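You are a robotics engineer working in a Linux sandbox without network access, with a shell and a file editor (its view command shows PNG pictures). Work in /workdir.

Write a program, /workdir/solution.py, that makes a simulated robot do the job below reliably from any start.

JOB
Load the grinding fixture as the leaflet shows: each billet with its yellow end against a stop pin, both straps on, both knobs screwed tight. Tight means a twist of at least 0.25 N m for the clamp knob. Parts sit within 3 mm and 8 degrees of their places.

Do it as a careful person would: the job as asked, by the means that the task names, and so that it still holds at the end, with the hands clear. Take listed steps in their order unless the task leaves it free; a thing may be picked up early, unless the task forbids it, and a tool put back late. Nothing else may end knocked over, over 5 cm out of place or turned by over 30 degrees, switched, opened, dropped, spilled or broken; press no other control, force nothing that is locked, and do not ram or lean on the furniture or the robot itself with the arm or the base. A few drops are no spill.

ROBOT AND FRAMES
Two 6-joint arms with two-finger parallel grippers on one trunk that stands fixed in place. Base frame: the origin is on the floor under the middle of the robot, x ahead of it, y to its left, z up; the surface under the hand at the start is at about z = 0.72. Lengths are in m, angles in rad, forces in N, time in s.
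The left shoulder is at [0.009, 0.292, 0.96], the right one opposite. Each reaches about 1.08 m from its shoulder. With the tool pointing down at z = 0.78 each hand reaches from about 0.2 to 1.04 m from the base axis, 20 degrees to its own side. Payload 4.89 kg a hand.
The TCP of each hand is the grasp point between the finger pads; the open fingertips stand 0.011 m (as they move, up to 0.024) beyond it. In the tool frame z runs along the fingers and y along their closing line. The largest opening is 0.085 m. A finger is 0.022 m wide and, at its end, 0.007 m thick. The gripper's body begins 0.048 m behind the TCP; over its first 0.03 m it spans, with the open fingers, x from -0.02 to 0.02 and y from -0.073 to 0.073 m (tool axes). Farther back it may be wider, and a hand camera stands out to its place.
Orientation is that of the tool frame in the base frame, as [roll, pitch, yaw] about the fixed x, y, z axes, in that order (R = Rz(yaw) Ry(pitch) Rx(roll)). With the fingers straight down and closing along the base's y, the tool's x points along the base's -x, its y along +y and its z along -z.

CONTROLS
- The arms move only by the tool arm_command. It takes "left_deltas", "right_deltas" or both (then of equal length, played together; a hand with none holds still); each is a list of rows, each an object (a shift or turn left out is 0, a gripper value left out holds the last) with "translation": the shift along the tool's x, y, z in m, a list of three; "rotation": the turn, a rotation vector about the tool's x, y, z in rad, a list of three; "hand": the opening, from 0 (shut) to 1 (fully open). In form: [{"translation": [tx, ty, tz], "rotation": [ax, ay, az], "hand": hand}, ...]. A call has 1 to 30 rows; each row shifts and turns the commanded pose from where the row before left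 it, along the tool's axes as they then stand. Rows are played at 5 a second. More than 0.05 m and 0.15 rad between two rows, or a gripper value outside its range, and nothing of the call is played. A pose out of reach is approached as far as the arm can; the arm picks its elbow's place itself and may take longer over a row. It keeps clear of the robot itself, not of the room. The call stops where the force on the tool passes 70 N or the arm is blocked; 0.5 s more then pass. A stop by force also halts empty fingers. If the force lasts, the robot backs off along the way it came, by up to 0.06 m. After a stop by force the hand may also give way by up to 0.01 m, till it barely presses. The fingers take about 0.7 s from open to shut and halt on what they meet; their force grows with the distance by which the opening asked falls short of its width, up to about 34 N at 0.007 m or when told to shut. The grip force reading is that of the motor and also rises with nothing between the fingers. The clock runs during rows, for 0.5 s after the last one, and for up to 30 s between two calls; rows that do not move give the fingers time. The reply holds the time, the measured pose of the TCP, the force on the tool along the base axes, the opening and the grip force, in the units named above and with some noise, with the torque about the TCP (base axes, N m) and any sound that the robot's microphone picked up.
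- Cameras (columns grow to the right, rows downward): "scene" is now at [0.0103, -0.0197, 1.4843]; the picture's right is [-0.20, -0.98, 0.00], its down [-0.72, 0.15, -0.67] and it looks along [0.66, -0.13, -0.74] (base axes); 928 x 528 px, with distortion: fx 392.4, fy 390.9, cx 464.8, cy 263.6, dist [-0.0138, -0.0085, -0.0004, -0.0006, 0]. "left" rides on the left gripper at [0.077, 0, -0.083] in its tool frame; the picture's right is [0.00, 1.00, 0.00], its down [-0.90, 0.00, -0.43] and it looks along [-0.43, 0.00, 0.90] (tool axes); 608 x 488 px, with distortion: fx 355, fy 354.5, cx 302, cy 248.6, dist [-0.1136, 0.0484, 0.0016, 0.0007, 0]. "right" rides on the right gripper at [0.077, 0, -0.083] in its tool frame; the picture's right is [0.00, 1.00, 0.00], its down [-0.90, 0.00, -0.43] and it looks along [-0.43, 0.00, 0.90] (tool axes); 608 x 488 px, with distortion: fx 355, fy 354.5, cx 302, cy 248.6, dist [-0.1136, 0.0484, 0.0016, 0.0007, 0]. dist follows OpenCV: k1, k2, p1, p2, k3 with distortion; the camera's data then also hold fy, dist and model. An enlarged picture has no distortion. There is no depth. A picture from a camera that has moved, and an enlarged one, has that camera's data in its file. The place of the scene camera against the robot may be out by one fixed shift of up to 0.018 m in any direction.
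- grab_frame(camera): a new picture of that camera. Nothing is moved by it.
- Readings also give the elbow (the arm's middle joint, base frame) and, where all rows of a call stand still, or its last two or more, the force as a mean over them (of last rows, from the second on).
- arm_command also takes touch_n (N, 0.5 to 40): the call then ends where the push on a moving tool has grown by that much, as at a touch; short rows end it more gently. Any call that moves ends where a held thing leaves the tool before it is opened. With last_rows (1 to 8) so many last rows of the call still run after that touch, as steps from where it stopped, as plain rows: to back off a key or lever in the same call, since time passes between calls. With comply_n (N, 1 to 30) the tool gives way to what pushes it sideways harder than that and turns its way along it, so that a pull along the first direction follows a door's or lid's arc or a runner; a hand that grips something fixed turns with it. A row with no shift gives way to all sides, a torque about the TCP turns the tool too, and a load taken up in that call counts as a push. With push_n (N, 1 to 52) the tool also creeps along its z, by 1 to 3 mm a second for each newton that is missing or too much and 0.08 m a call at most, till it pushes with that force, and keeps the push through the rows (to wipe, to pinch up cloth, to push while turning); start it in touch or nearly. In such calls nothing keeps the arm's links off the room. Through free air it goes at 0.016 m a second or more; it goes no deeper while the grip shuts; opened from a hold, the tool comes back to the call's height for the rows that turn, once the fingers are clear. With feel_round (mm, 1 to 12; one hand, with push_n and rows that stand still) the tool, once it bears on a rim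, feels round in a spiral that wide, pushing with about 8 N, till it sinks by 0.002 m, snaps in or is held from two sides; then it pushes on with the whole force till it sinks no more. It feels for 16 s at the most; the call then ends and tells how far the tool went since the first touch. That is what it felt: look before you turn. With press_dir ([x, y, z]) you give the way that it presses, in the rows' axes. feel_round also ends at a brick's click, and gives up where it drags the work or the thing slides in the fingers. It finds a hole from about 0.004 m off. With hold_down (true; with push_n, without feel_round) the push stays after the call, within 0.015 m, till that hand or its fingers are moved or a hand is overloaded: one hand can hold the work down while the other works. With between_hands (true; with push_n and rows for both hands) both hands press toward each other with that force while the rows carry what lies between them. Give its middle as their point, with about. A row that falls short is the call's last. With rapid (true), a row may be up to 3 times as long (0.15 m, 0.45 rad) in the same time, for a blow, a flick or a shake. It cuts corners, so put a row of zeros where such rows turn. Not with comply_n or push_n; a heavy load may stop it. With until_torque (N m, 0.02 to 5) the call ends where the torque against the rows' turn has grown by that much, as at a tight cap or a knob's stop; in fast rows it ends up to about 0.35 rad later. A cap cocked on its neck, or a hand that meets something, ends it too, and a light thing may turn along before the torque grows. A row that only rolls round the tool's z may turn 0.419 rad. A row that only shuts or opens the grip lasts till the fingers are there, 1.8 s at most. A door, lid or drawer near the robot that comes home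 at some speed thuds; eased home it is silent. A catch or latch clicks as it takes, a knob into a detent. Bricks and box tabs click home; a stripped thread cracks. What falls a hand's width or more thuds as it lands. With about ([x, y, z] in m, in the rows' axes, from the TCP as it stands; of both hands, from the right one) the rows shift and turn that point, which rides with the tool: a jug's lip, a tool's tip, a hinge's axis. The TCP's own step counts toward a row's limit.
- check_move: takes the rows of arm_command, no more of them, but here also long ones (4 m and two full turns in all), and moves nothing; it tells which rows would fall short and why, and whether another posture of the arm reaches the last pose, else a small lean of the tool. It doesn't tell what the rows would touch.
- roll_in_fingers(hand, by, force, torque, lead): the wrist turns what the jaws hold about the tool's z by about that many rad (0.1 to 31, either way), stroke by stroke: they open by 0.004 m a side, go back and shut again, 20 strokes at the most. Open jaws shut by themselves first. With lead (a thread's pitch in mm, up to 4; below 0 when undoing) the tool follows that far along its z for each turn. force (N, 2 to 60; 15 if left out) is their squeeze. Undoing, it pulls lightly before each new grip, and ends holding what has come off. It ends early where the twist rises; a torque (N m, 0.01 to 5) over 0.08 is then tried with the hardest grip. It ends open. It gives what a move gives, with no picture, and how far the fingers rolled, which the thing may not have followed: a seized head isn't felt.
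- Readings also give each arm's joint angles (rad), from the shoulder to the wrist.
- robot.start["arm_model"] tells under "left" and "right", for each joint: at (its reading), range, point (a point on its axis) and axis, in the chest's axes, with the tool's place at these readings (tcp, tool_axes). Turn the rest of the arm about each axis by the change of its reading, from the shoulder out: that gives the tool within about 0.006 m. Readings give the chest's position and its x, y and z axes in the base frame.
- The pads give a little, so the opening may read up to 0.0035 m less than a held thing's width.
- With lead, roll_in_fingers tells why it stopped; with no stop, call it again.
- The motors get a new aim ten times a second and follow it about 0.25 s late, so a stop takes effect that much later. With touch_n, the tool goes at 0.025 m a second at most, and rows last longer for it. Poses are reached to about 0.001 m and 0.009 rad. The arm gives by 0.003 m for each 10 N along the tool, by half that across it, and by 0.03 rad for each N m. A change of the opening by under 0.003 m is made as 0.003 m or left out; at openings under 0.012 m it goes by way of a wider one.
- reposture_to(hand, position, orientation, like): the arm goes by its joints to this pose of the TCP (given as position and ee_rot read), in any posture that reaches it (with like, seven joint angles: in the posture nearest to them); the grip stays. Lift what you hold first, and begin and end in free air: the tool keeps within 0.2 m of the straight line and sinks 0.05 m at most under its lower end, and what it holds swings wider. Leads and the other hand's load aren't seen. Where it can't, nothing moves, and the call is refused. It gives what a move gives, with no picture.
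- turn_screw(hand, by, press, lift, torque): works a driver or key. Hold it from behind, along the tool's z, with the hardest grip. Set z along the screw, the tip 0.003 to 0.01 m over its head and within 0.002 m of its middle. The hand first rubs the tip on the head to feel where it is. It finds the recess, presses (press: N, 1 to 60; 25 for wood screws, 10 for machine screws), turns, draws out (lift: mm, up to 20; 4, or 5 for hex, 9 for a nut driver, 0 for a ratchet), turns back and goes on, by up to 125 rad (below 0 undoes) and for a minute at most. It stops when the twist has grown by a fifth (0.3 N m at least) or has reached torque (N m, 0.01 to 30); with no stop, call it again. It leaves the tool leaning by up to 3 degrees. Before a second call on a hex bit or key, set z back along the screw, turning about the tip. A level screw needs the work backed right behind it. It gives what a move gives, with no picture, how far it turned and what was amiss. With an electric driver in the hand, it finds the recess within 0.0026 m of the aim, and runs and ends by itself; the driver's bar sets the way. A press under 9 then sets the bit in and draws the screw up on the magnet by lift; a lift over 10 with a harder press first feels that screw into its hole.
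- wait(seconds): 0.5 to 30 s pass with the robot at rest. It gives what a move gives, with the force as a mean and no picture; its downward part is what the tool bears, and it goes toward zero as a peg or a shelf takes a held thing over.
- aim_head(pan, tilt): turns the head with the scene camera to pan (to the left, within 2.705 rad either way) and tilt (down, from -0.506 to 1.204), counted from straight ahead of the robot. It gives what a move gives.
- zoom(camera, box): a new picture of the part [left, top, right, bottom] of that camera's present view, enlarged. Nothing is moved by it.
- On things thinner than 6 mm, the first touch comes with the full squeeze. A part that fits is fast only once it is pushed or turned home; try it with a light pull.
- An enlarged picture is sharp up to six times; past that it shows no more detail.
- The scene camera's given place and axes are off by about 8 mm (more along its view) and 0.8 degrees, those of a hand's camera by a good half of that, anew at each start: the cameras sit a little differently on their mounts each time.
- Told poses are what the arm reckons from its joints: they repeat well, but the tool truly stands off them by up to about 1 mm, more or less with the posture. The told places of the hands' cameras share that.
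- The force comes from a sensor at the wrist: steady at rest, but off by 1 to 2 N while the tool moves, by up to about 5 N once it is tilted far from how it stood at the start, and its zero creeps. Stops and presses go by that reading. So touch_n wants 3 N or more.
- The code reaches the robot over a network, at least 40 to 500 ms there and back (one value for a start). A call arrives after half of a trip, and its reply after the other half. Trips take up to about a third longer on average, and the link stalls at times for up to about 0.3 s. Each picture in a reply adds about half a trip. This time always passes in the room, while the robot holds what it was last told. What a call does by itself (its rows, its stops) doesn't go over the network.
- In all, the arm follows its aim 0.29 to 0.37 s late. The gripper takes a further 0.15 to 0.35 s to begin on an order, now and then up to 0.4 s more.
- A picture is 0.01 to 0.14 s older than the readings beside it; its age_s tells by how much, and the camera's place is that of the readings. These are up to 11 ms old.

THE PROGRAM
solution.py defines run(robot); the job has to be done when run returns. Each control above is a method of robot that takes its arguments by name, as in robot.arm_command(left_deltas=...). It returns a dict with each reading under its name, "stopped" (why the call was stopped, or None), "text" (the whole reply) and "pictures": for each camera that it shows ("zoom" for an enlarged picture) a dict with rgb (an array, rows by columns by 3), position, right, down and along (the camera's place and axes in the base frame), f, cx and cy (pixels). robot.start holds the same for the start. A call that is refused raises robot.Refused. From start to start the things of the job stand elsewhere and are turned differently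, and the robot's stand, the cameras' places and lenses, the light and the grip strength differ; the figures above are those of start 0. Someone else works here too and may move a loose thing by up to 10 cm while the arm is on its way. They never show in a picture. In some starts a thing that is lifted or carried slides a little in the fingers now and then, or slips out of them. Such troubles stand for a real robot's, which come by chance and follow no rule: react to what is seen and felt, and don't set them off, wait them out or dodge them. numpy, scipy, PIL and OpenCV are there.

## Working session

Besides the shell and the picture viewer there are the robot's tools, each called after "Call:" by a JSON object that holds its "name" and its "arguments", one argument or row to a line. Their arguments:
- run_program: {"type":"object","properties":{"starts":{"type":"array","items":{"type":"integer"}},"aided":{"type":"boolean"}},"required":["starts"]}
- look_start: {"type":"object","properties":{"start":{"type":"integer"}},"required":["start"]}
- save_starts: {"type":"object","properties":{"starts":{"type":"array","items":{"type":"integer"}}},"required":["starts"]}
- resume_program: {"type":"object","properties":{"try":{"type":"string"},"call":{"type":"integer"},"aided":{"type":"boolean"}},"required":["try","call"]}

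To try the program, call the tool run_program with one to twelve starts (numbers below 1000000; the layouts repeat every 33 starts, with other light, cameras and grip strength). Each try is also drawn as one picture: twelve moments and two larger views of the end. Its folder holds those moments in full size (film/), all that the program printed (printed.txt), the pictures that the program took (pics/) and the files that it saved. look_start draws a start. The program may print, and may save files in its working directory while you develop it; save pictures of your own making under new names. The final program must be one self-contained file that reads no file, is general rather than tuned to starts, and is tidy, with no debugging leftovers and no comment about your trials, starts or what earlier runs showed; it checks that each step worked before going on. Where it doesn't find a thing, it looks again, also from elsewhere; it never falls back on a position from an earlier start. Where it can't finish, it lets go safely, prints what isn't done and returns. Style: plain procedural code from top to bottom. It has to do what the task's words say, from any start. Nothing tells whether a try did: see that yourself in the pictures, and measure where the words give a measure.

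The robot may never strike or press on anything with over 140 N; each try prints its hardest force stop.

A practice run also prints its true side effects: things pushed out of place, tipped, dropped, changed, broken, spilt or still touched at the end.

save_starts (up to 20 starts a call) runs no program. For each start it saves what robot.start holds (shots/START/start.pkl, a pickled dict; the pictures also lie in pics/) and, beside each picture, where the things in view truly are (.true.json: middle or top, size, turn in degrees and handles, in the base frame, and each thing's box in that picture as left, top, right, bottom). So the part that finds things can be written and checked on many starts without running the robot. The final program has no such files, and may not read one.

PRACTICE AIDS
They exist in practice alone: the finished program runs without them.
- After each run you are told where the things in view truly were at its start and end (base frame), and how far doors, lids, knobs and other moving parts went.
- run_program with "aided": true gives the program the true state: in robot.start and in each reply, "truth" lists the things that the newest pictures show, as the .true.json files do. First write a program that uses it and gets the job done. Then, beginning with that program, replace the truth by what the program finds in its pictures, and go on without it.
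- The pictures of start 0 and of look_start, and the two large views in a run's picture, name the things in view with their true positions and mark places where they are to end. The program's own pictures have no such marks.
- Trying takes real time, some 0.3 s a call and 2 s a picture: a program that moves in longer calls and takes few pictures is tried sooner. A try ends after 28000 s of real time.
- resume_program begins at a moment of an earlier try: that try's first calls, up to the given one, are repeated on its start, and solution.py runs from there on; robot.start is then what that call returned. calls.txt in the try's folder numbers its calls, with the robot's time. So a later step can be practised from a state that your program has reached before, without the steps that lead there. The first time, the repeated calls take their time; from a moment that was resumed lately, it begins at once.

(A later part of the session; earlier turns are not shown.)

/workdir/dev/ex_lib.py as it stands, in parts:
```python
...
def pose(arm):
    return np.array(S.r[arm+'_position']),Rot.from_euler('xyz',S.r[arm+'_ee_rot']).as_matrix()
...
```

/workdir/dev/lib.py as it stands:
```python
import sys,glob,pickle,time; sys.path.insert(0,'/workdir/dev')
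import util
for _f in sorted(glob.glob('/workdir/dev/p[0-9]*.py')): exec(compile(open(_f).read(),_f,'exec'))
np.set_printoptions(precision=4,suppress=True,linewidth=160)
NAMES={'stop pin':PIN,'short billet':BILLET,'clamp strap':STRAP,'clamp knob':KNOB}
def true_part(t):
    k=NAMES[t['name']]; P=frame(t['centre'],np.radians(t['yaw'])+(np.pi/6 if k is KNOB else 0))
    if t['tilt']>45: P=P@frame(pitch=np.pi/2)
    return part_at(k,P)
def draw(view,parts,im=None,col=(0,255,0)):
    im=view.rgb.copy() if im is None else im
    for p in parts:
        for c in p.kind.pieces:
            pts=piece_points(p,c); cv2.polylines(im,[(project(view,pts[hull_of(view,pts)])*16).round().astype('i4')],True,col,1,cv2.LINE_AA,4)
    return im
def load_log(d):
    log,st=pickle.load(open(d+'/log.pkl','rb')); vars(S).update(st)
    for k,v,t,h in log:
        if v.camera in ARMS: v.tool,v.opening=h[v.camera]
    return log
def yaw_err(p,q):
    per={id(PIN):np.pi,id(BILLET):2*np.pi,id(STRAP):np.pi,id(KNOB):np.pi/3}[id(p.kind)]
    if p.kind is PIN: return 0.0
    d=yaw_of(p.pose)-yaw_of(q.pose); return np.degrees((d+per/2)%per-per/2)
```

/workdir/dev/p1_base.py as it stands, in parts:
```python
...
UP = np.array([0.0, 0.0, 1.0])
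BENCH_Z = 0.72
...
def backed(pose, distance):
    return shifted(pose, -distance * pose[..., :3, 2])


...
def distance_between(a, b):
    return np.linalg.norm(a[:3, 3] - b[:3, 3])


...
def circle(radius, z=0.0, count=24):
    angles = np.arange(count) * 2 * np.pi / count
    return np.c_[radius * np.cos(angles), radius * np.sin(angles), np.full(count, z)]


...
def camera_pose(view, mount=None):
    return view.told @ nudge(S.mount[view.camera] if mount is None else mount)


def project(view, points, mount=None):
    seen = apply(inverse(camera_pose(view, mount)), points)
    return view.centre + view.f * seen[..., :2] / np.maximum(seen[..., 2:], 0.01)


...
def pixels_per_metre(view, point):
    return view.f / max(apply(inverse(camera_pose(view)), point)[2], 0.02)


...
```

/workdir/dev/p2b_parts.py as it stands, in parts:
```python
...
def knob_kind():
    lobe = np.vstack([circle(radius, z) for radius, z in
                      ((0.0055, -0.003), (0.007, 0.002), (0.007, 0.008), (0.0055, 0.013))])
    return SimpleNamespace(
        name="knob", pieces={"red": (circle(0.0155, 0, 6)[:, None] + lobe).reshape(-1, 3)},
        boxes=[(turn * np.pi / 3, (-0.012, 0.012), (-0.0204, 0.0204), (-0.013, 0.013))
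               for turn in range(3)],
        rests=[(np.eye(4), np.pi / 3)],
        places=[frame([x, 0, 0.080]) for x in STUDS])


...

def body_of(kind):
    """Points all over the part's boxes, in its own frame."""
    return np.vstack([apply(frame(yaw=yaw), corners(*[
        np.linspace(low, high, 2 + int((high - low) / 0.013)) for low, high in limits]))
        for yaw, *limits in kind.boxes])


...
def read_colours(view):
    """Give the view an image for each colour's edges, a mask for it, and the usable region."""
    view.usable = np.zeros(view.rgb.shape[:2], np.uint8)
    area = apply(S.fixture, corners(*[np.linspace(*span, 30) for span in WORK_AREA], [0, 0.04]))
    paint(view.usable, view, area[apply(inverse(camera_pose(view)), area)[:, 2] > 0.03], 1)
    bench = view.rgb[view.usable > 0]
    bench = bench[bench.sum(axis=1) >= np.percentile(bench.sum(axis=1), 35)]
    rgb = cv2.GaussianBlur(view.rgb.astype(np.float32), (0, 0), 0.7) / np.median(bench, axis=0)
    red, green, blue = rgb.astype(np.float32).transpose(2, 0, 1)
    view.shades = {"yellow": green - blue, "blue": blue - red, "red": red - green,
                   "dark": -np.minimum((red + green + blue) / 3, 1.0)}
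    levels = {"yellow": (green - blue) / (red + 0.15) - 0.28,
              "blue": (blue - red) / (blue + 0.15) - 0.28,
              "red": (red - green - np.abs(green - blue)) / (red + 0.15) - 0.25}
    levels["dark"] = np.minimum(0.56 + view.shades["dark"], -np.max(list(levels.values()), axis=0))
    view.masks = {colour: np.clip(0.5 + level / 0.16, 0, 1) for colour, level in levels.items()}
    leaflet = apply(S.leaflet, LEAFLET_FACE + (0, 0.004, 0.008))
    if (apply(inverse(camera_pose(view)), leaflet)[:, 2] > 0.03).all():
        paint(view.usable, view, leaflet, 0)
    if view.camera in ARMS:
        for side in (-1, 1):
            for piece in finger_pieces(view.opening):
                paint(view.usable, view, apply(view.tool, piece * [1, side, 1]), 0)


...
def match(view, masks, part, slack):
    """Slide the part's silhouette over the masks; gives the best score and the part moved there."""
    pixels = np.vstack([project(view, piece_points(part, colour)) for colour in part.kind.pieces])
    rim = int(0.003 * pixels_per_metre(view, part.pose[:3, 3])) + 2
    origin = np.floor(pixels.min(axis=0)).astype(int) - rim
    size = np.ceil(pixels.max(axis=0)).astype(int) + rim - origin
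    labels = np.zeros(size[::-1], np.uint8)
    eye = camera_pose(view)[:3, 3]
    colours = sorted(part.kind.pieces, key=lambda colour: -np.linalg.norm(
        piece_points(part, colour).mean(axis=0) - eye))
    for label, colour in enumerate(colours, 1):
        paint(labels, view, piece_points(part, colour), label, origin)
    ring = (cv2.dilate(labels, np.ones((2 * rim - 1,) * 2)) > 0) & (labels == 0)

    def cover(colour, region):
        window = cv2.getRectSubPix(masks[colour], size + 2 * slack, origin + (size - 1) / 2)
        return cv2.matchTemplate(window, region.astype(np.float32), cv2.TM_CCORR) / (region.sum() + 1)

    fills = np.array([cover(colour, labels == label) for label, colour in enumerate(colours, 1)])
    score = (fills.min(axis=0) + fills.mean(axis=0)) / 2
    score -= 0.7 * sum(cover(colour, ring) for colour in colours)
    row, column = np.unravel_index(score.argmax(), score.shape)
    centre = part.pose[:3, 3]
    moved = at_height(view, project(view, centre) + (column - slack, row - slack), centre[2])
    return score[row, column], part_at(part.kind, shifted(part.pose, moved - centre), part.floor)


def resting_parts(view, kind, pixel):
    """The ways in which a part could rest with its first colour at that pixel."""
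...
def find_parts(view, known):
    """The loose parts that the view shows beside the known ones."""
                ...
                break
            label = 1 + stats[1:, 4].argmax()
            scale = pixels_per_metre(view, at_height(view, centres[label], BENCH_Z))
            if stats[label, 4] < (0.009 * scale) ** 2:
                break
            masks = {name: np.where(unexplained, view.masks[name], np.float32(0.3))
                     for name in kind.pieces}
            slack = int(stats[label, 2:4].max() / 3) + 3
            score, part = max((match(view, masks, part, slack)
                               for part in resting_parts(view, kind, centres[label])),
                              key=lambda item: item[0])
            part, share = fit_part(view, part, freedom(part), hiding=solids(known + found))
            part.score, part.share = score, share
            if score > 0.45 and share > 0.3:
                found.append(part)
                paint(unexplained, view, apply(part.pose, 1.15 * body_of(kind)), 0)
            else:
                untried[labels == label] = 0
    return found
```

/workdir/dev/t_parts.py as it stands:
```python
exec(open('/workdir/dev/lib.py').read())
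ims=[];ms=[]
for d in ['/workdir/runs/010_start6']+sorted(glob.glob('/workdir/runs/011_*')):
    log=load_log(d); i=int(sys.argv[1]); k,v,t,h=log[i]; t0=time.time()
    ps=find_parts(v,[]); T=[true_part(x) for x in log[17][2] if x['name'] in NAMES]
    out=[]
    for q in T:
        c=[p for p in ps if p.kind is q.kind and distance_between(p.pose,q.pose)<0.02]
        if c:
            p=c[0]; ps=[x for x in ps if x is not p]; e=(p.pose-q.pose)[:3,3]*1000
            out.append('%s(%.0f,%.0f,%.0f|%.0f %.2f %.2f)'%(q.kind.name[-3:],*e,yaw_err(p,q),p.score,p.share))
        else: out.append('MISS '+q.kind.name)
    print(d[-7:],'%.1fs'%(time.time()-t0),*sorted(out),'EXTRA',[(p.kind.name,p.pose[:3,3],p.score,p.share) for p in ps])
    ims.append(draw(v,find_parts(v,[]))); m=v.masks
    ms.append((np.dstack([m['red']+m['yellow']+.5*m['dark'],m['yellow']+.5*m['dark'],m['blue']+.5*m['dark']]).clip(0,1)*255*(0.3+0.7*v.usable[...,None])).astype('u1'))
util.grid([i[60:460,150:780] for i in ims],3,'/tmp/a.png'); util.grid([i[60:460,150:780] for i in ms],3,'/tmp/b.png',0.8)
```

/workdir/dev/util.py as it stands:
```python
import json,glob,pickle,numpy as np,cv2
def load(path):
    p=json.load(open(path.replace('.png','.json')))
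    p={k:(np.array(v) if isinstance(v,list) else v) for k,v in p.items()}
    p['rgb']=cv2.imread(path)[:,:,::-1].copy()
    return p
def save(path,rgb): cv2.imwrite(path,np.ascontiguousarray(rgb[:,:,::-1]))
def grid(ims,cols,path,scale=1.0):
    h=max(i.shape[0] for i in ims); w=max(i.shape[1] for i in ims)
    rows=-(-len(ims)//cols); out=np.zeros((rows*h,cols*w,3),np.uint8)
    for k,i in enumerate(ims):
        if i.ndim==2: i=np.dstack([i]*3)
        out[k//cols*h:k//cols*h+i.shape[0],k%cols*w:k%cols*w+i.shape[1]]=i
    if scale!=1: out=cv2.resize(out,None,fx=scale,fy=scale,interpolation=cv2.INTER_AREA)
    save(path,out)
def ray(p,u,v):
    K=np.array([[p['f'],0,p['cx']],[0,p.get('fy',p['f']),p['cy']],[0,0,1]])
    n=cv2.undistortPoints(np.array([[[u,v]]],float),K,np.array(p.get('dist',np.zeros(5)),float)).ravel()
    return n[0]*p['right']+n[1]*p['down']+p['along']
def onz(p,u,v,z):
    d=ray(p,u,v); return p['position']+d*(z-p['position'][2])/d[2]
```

View /tmp/a.png

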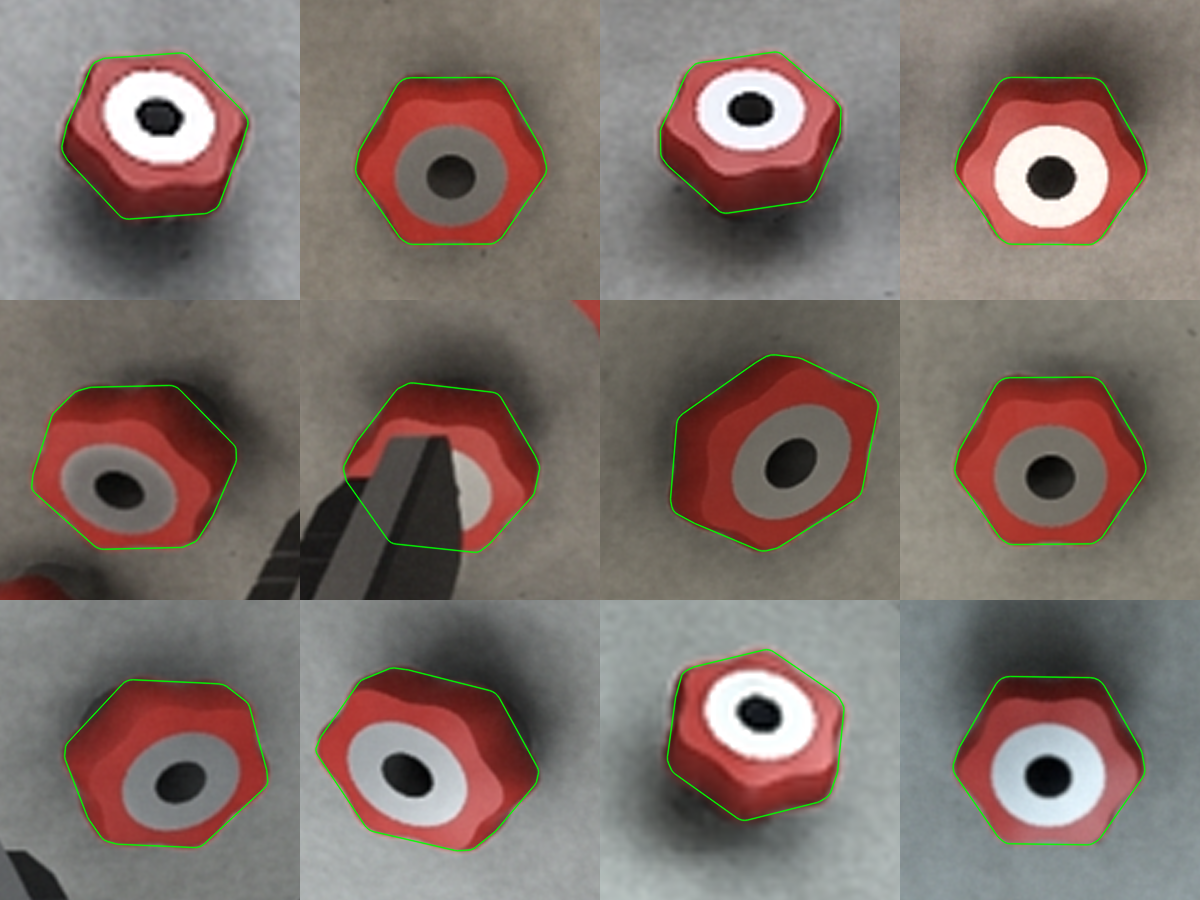

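```bash
cd /workdir/dev; python - <<'E'
s=open('p2b_parts.py').read()
s=s.replace("((0.0055, -0.003), (0.007, 0.002), (0.007, 0.008), (0.0055, 0.013))","((0.0024, 0.0), (0.0036, 0.003), (0.0036, 0.0102), (0.0022, 0.013))").replace("circle(0.0155, 0, 6)","circle(0.017, 0, 6)")
s=s.replace("(-0.012, 0.012), (-0.0204, 0.0204), (-0.013, 0.013))","(-0.02, 0.02), (-0.007, 0.007), (-0.013, 0.013))")
s=s.replace('''    view.shades = {"yellow": green - blue, "blue": blue - red, "red": red - green,
                   "dark": -np.minimum((red + green + blue) / 3, 1.0)}
''','''    bright = np.minimum((red + green + blue) / 3, 1.0)
    across = int(0.07 * view.f / max(camera_pose(view)[2, 3] - BENCH_Z, 0.1))
    bright /= np.maximum(cv2.morphologyEx(bright, cv2.MORPH_CLOSE, np.ones((across, across))), 0.45)
    view.shades = {"yellow": green - blue, "blue": blue - red, "red": red - green, "dark": -bright}
''')
s=s.replace('''    rim = int(0.003 * pixels_per_metre(view, part.pose[:3, 3])) + 2
''','''    rim = int(0.004 * pixels_per_metre(view, part.pose[:3, 3])) + 3
''')
s=s.replace('''    ring = (cv2.dilate(labels, np.ones((2 * rim - 1,) * 2)) > 0) & (labels == 0)
''','''    outside = cv2.distanceTransform((labels == 0).astype(np.uint8), cv2.DIST_L2, 3)
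    ring = (outside > 0.4 * rim) & (outside < rim)
''')
s=s.replace('''            score, part = max((match(view, masks, part, slack)
                               for part in resting_parts(view, kind, centres[label])),
                              key=lambda item: item[0])
''','''            score, part = max((match(view, masks, part, slack)
                               for part in resting_parts(view, kind, centres[label])),
                              key=lambda item: item[0] + 0.1 * is_upright(item[1]))
''')
s=s.replace('''def body_of(kind):''','''def is_upright(part):
    return part.pose[2, 2] > 0.9


def body_of(kind):''')
open('p2b_parts.py','w').write(s)
E
python t_parts.py 17 | sed 's/np.float64//g'
cat > t_hand.py <<'E'
exec(open('/workdir/dev/lib.py').read())
ims=[];E={}
for d in ['/workdir/runs/010_start6']+sorted(glob.glob('/workdir/runs/011_*')):
    log=load_log(d); T0=[true_part(x) for x in log[17][2] if x['name'] in NAMES]; tt=0
    for i,(k,v,t,h) in enumerate(log[18:],18):
        t0=time.time(); ps=find_parts(v,[]); tt=max(tt,time.time()-t0)
        T=[true_part(x) for x in t if x['name'] in NAMES]; aim=backed(v.tool,-0.09)
        q=min(T0+T,key=lambda q:distance_between(q.pose,aim)); bad=''
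        c=[p for p in ps if p.kind is q.kind and distance_between(p.pose,q.pose)<0.01]
        if c: p=c[0]; E.setdefault(q.kind.name,[]).append([*((p.pose-q.pose)[:3,3]*1000),yaw_err(p,q),p.score,p.share])
        else: bad='MISS '+q.kind.name
        for p in ps:
            if min([distance_between(p.pose,q.pose) for q in T0+T if q.kind is p.kind])>0.006: bad+=' EXTRA %s %.2f %.2f'%(p.kind.name,p.score,p.share)
        if bad: print(d[-7:],i,bad); ims.append(draw(v,ps))
    print(d[-7:],'%.1f'%tt)
for k,e in E.items(): e=np.array(e); print(k,len(e),'mean',e.mean(0),'sd',e.std(0),'max',abs(e).max(0)[:4],'min',e.min(0)[4:])
if ims: util.grid(ims[:12],4,'/tmp/a.png',0.7)
E
python t_hand.py
```

```text
_start6 1.2s let(-0,-1,0|1 0.85 1.00) let(0,0,0|0 0.90 1.00) let(1,-1,0|0 0.83 0.98) let(2,-1,0|-0 0.89 0.99) nob(-0,1,0|1 0.64 1.00) nob(-2,1,0|-0 0.61 1.00) pin(-0,-1,0|0 0.66 1.00) pin(-1,-0,0|0 0.60 1.00) pin(-1,-0,0|0 0.61 1.00) pin(-2,0,0|0 0.61 0.98) rap(-0,1,0|0 0.90 0.98) rap(-1,0,0|-1 0.88 0.96) EXTRA []
start12 1.2s let(-0,-0,0|1 0.88 1.00) let(-0,-1,0|0 0.89 0.96) let(0,-1,0|-0 0.84 1.00) let(0,-1,0|1 0.84 0.99) nob(-0,-2,0|-0 0.63 1.00) nob(0,-2,0|-0 0.64 1.00) pin(0,-1,0|0 0.59 1.00) pin(0,-1,0|0 0.59 1.00) pin(0,-1,0|0 0.60 1.00) pin(0,-1,0|0 0.60 1.00) rap(1,-1,0|0 0.92 0.89) rap(1,-1,0|0 0.93 0.89) EXTRA []
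start13 1.1s let(-0,0,0|1 0.82 1.00) let(-0,1,0|-1 0.88 0.99) let(0,0,0|1 0.88 1.00) let(0,1,0|0 0.86 1.00) nob(1,-1,0|-1 0.63 1.00) nob(1,-1,0|0 0.64 1.00) pin(1,-1,-0|0 0.56 1.00) pin(2,-1,-0|0 0.55 1.00) pin(2,-1,0|0 0.52 1.00) pin(2,-1,0|0 0.54 1.00) rap(2,-2,0|-1 0.88 0.99) rap(2,-2,0|-1 0.91 0.99) EXTRA []
start15 1.1s let(-1,1,0|1 0.75 0.99) let(-1,2,0|-1 0.80 0.98) let(-2,0,0|1 0.86 0.99) let(-2,1,0|1 0.87 1.00) nob(-1,-0,0|0 0.68 1.00) nob(0,-1,0|-0 0.59 1.00) pin(-1,0,0|0 0.58 1.00) pin(-1,0,0|0 0.60 1.00) pin(1,-0,0|0 0.58 1.00) pin(1,-0,0|0 0.59 1.00) rap(0,-0,0|-0 0.91 1.00) rap(0,-0,0|0 0.91 0.99) EXTRA []
start19 1.1s MISS stop pin let(-0,1,0|-2 0.87 1.00) let(-0,1,0|1 0.89 1.00) let(0,1,0|1 0.89 1.00) let(1,2,0|1 0.89 1.00) nob(0,1,0|-0 0.65 1.00) nob(1,0,0|-1 0.60 1.00) pin(1,0,0|0 0.49 1.00) pin(1,1,-0|0 0.45 1.00) pin(1,1,0|0 0.46 1.00) rap(1,1,-0|-0 0.88 0.98) rap(1,1,0|-0 0.90 1.00) EXTRA []
_start2 1.2s let(-0,-0,0|-1 0.87 1.00) let(-1,-0,0|-0 0.87 0.99) let(-1,-1,0|0 0.81 0.98) let(0,0,0|1 0.84 1.00) nob(-0,-0,0|1 0.71 1.00) nob(-1,-0,0|0 0.61 1.00) pin(-0,0,0|0 0.57 1.00) pin(-1,-0,0|0 0.55 1.00) pin(-1,-0,0|0 0.55 1.00) pin(0,-0,0|0 0.55 1.00) rap(-0,-1,0|-1 0.93 0.90) rap(0,0,0|0 0.92 0.90) EXTRA []
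_start4 1.1s let(1,0,0|1 0.82 1.00) let(1,1,0|-0 0.83 0.99) let(1,2,0|0 0.88 1.00) let(2,1,0|1 0.84 0.99) nob(1,1,0|0 0.65 1.00) nob(1,1,0|0 0.69 1.00) pin(0,1,0|0 0.61 1.00) pin(1,0,0|0 0.60 1.00) pin(1,1,-0|0 0.60 1.00) pin(1,1,0|0 0.59 1.00) rap(1,1,-0|-0 0.90 1.00) rap(1,2,0|-0 0.93 0.90) EXTRA []
_start9 1.2s let(-4,1,0|15 0.76 0.58) let(0,-1,0|1 0.83 0.98) let(1,-0,0|1 0.87 0.99) let(1,-0,1|1 0.89 0.99) nob(1,-1,0|-0 0.61 1.00) nob(1,-1,0|0 0.62 1.00) pin(1,-1,0|0 0.56 1.00) pin(1,-1,0|0 0.57 1.00) pin(1,-1,0|0 0.57 1.00) pin(1,-1,0|0 0.57 1.00) rap(2,-1,-0|0 0.93 0.89) rap(2,-2,-0|-0 0.92 0.89) EXTRA []
_start6 19  EXTRA stop pin 0.87 0.90
_start6 21  EXTRA stop pin 0.73 0.83
_start6 22  EXTRA stop pin 0.64 0.70
_start6 25  EXTRA strap 0.63 0.34
_start6 28  EXTRA stop pin 0.72 0.32 EXTRA stop pin 0.70 0.38
_start6 1.0
start12 19  EXTRA strap 0.54 0.48
start12 23  EXTRA stop pin 0.94 0.87
start12 26 MISS billet
start12 27  EXTRA stop pin 0.72 0.47
start12 28  EXTRA stop pin 0.61 0.32 EXTRA stop pin 0.65 0.75 EXTRA stop pin 0.64 0.83
start12 30 MISS billet
start12 1.4
start13 18  EXTRA stop pin 0.76 1.00
start13 19  EXTRA strap 0.60 0.92 EXTRA stop pin 0.85 0.88
start13 20  EXTRA stop pin 0.79 0.90
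start13 21  EXTRA stop pin 0.87 0.91
start13 23  EXTRA stop pin 0.78 1.00 EXTRA stop pin 0.65 0.31
start13 25  EXTRA strap 0.54 0.33
start13 29  EXTRA stop pin 0.96 0.50
start13 1.5
start15 20  EXTRA knob 0.55 0.52
start15 22  EXTRA strap 0.75 0.53
start15 27  EXTRA stop pin 0.61 0.84
start15 28  EXTRA stop pin 0.54 0.32 EXTRA stop pin 0.71 0.42
start15 1.5
start19 20  EXTRA strap 0.59 0.57
start19 25  EXTRA stop pin 0.55 1.00
start19 1.3
_start2 21  EXTRA stop pin 0.87 0.91 EXTRA stop pin 0.87 0.94
_start2 24  EXTRA knob 0.45 0.37
_start2 25  EXTRA stop pin 0.88 1.00
_start2 26  EXTRA stop pin 0.69 0.62
_start2 1.4
_start4 19  EXTRA knob 0.63 0.31
_start4 23  EXTRA stop pin 0.79 1.00
_start4 25  EXTRA stop pin 0.71 0.59
_start4 29  EXTRA strap 0.75 0.51 EXTRA stop pin 0.48 0.62 EXTRA stop pin 0.63 0.33
_start4 1.5
_start9 22  EXTRA stop pin 0.61 0.89
_start9 24  EXTRA stop pin 0.74 0.60
_start9 30 MISS billet
_start9 1.2
stop pin 32 mean [-0.0638 -0.7394  0.      0.      0.641   0.94  ] sd [0.6739 0.8907 0.     0.     0.0643 0.0781] max [1.8077 1.9941 0.     0.    ] min [0.5221 0.56  ]
strap 16 mean [0.6023 0.3998 0.     0.0738 0.9023 0.9213] sd [0.7494 1.9365 0.     0.2817 0.026  0.0533] max [2.4474 3.9098 0.     0.6086] min [0.8458 0.88  ]
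knob 16 mean [-0.0816 -0.7914  0.      0.1193  0.6137  1.    ] sd [0.5687 0.9915 0.     0.3566 0.0186 0.    ] max [1.2718 2.4957 0.     0.8317] min [0.5869 1.    ]
billet 27 mean [-0.2787  0.1843  0.5     0.0464  0.835   0.9733] sd [0.5084 0.9273 0.     0.3671 0.0776 0.0109] max [1.1544 1.8331 0.5    0.8494] min [0.6099 0.94  ]
```

```bash
cd /workdir/dev; cat > /tmp/t.py <<'E'
exec(open('/workdir/dev/lib.py').read())
log=load_log('/workdir/runs/011_start19'); v=log[17][1]; read_colours(v)
for x in log[17][2]:
    if x['name']=='stop pin':
        u=project(v,np.array(x['centre'])+UP*0.005)
        R=resting_parts(v,PIN,u); sc=[match(v,v.masks,p,8)[0] for p in R]; print(np.round(sc,2))
u=u.astype(int); print((v.masks['yellow'][u[1]-14:u[1]+16:2,u[0]-9:u[0]+9]*9).astype(int))
E
python /tmp/t.py
```

```text
[0.46 0.38 0.36 0.3  0.25 0.19 0.16 0.15 0.15 0.14 0.15 0.15 0.16 0.18 0.21 0.26 0.33 0.37 0.38 0.38]
[0.47 0.39 0.35 0.29 0.23 0.18 0.16 0.15 0.15 0.15 0.14 0.16 0.17 0.2  0.23 0.28 0.35 0.39 0.38 0.39]
[0.48 0.38 0.34 0.28 0.21 0.17 0.16 0.15 0.15 0.15 0.14 0.16 0.18 0.2  0.25 0.31 0.38 0.39 0.4  0.38]
[0.43 0.4  0.35 0.29 0.22 0.17 0.15 0.14 0.13 0.13 0.13 0.14 0.15 0.17 0.2  0.26 0.33 0.39 0.4  0.4 ]
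[[0 0 0 0 0 0 0 0 0 0 0 0 0 0 0 0 0 0]
 [0 0 0 0 0 0 0 0 0 0 0 0 0 0 0 0 0 0]
 [0 0 0 0 0 0 0 0 0 0 0 0 0 0 0 0 0 0]
 [0 0 0 0 0 0 1 1 1 2 2 1 0 0 0 0 0 0]
 [0 0 0 0 0 0 3 3 3 3 3 2 1 0 0 0 0 0]
 [0 0 0 0 0 0 2 7 8 7 6 6 4 0 0 0 0 0]
 [0 0 0 0 0 0 1 8 9 9 9 8 1 0 0 0 0 0]
 [0 0 0 0 0 0 2 8 9 9 9 6 0 0 0 0 0 0]
 [0 0 0 0 0 0 4 8 9 9 8 4 0 0 0 0 0 0]
 [0 0 0 0 0 0 5 9 9 9 7 2 0 0 0 0 0 0]
 [0 0 0 0 0 0 6 9 9 9 6 0 0 0 0 0 0 0]
 [0 0 0 0 0 2 7 9 9 8 5 0 0 0 0 0 0 0]
 [0 0 0 0 0 3 7 8 8 7 2 0 0 0 0 0 0 0]
 [0 0 0 0 0 0 0 3 3 1 0 0 0 0 0 0 0 0]
 [0 0 0 0 0 0 0 0 0 0 0 0 0 0 0 0 0 0]]
```

View /tmp/a.png

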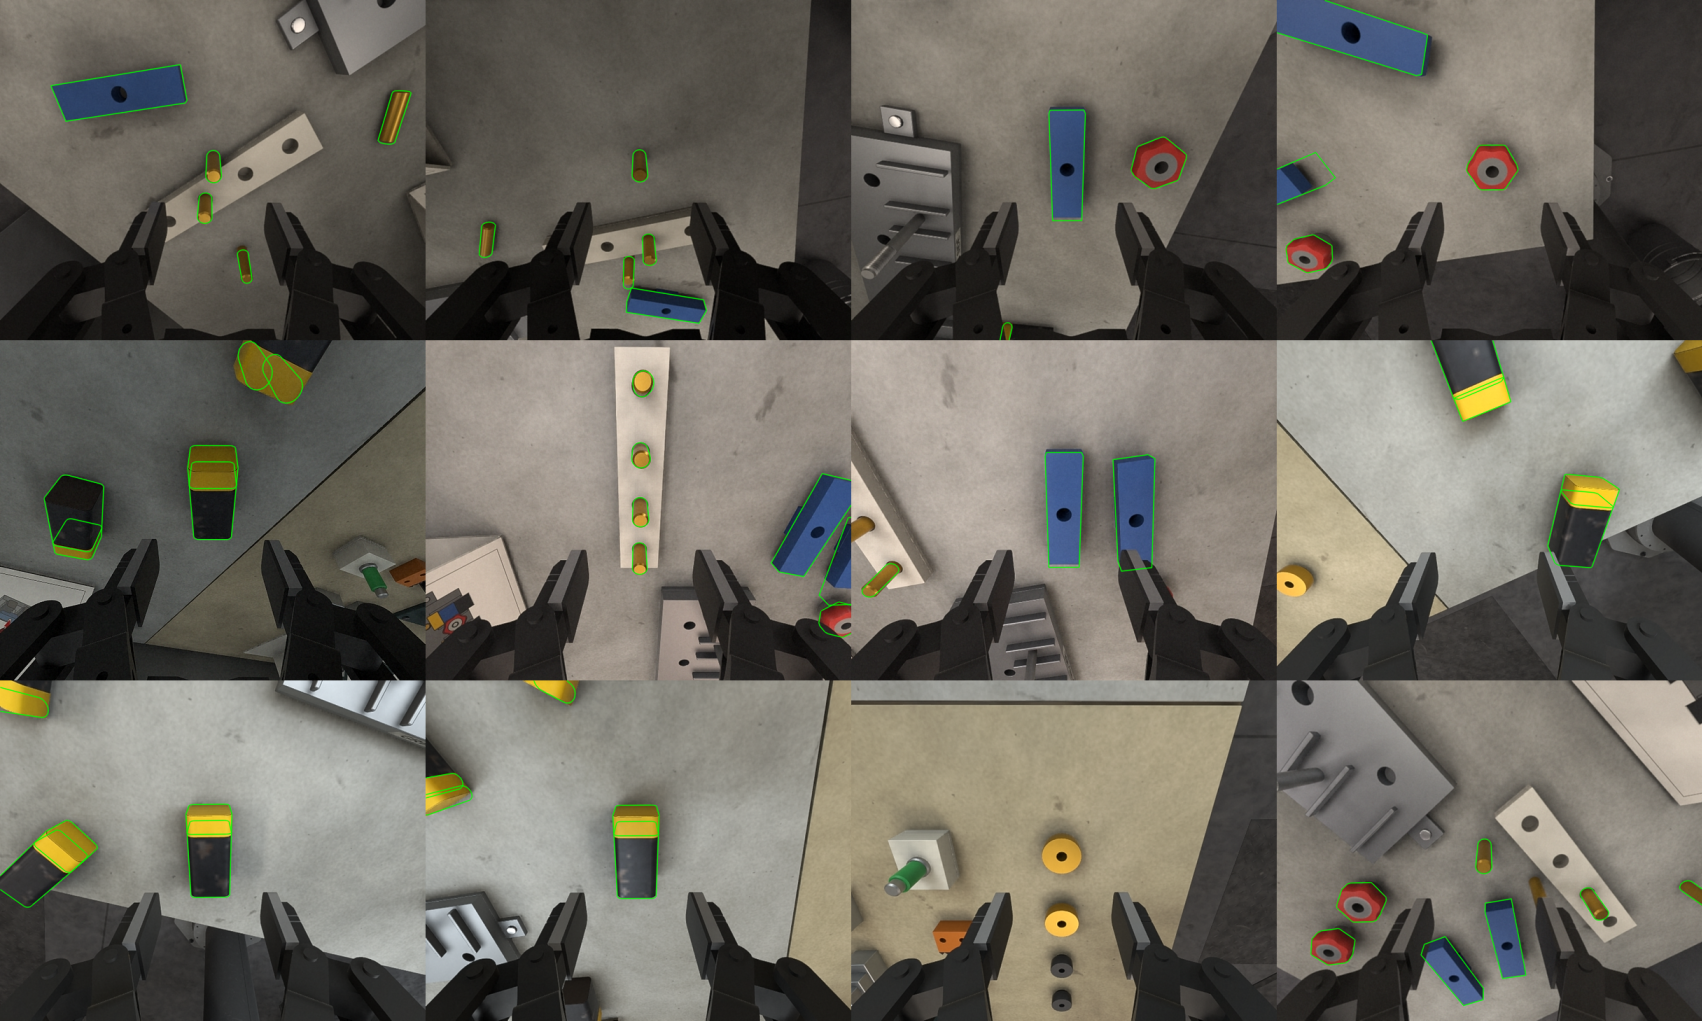

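```bash
cd /workdir/dev; cat > /tmp/t.py <<'E'
exec(open('/workdir/dev/lib.py').read())
ims=[]
for d,i in (('010_start6',19),('011_start19',18),('011_start19',17),('011_start2',21)):
    log=load_log('/workdir/runs/'+d); v=log[i][1]; read_colours(v)
    q=min([true_part(x) for x in log[17][2] if x['name']=='stop pin'],key=lambda q:np.linalg.norm(project(v,q.pose[:3,3])-(304,240)))
    u=project(v,q.pose[:3,3]); R=resting_parts(v,PIN,u); sc=[match(v,v.masks,p,8) for p in R]; print(np.round([s[0] for s in sc],2))
    r=0.03*pixels_per_metre(v,q.pose[:3,3]); z=150/r
    w=SimpleNamespace(**vars(v)); w.f=v.f*z; w.centre=(v.centre-u)*z+150
    for im in (v.rgb,np.dstack([v.masks['yellow']*255]*3).astype('u1')):
        w.rgb=cv2.warpAffine(im,np.array([[z,0,150-z*u[0]],[0,z,150-z*u[1]]]),(300,300),flags=cv2.INTER_CUBIC)
        ims.append(draw(w,[sc[0][1]]))
util.grid(ims,4,'/tmp/a.png')
E
python /tmp/t.py
```

```text
[0.6  0.2  0.17 0.2  0.22 0.24 0.25 0.27 0.32 0.38 0.41 0.41 0.42 0.38 0.33 0.27 0.25 0.24 0.22 0.2 ]
[0.61 0.26 0.3  0.34 0.38 0.39 0.39 0.38 0.34 0.29 0.26 0.24 0.23 0.2  0.17 0.17 0.2  0.22 0.24 0.26]
[0.46 0.38 0.35 0.3  0.25 0.19 0.16 0.15 0.15 0.14 0.15 0.15 0.16 0.18 0.22 0.27 0.33 0.37 0.38 0.38]
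[0.6  0.24 0.25 0.27 0.34 0.41 0.44 0.45 0.44 0.39 0.32 0.26 0.24 0.23 0.22 0.21 0.19 0.2  0.23 0.24]
```

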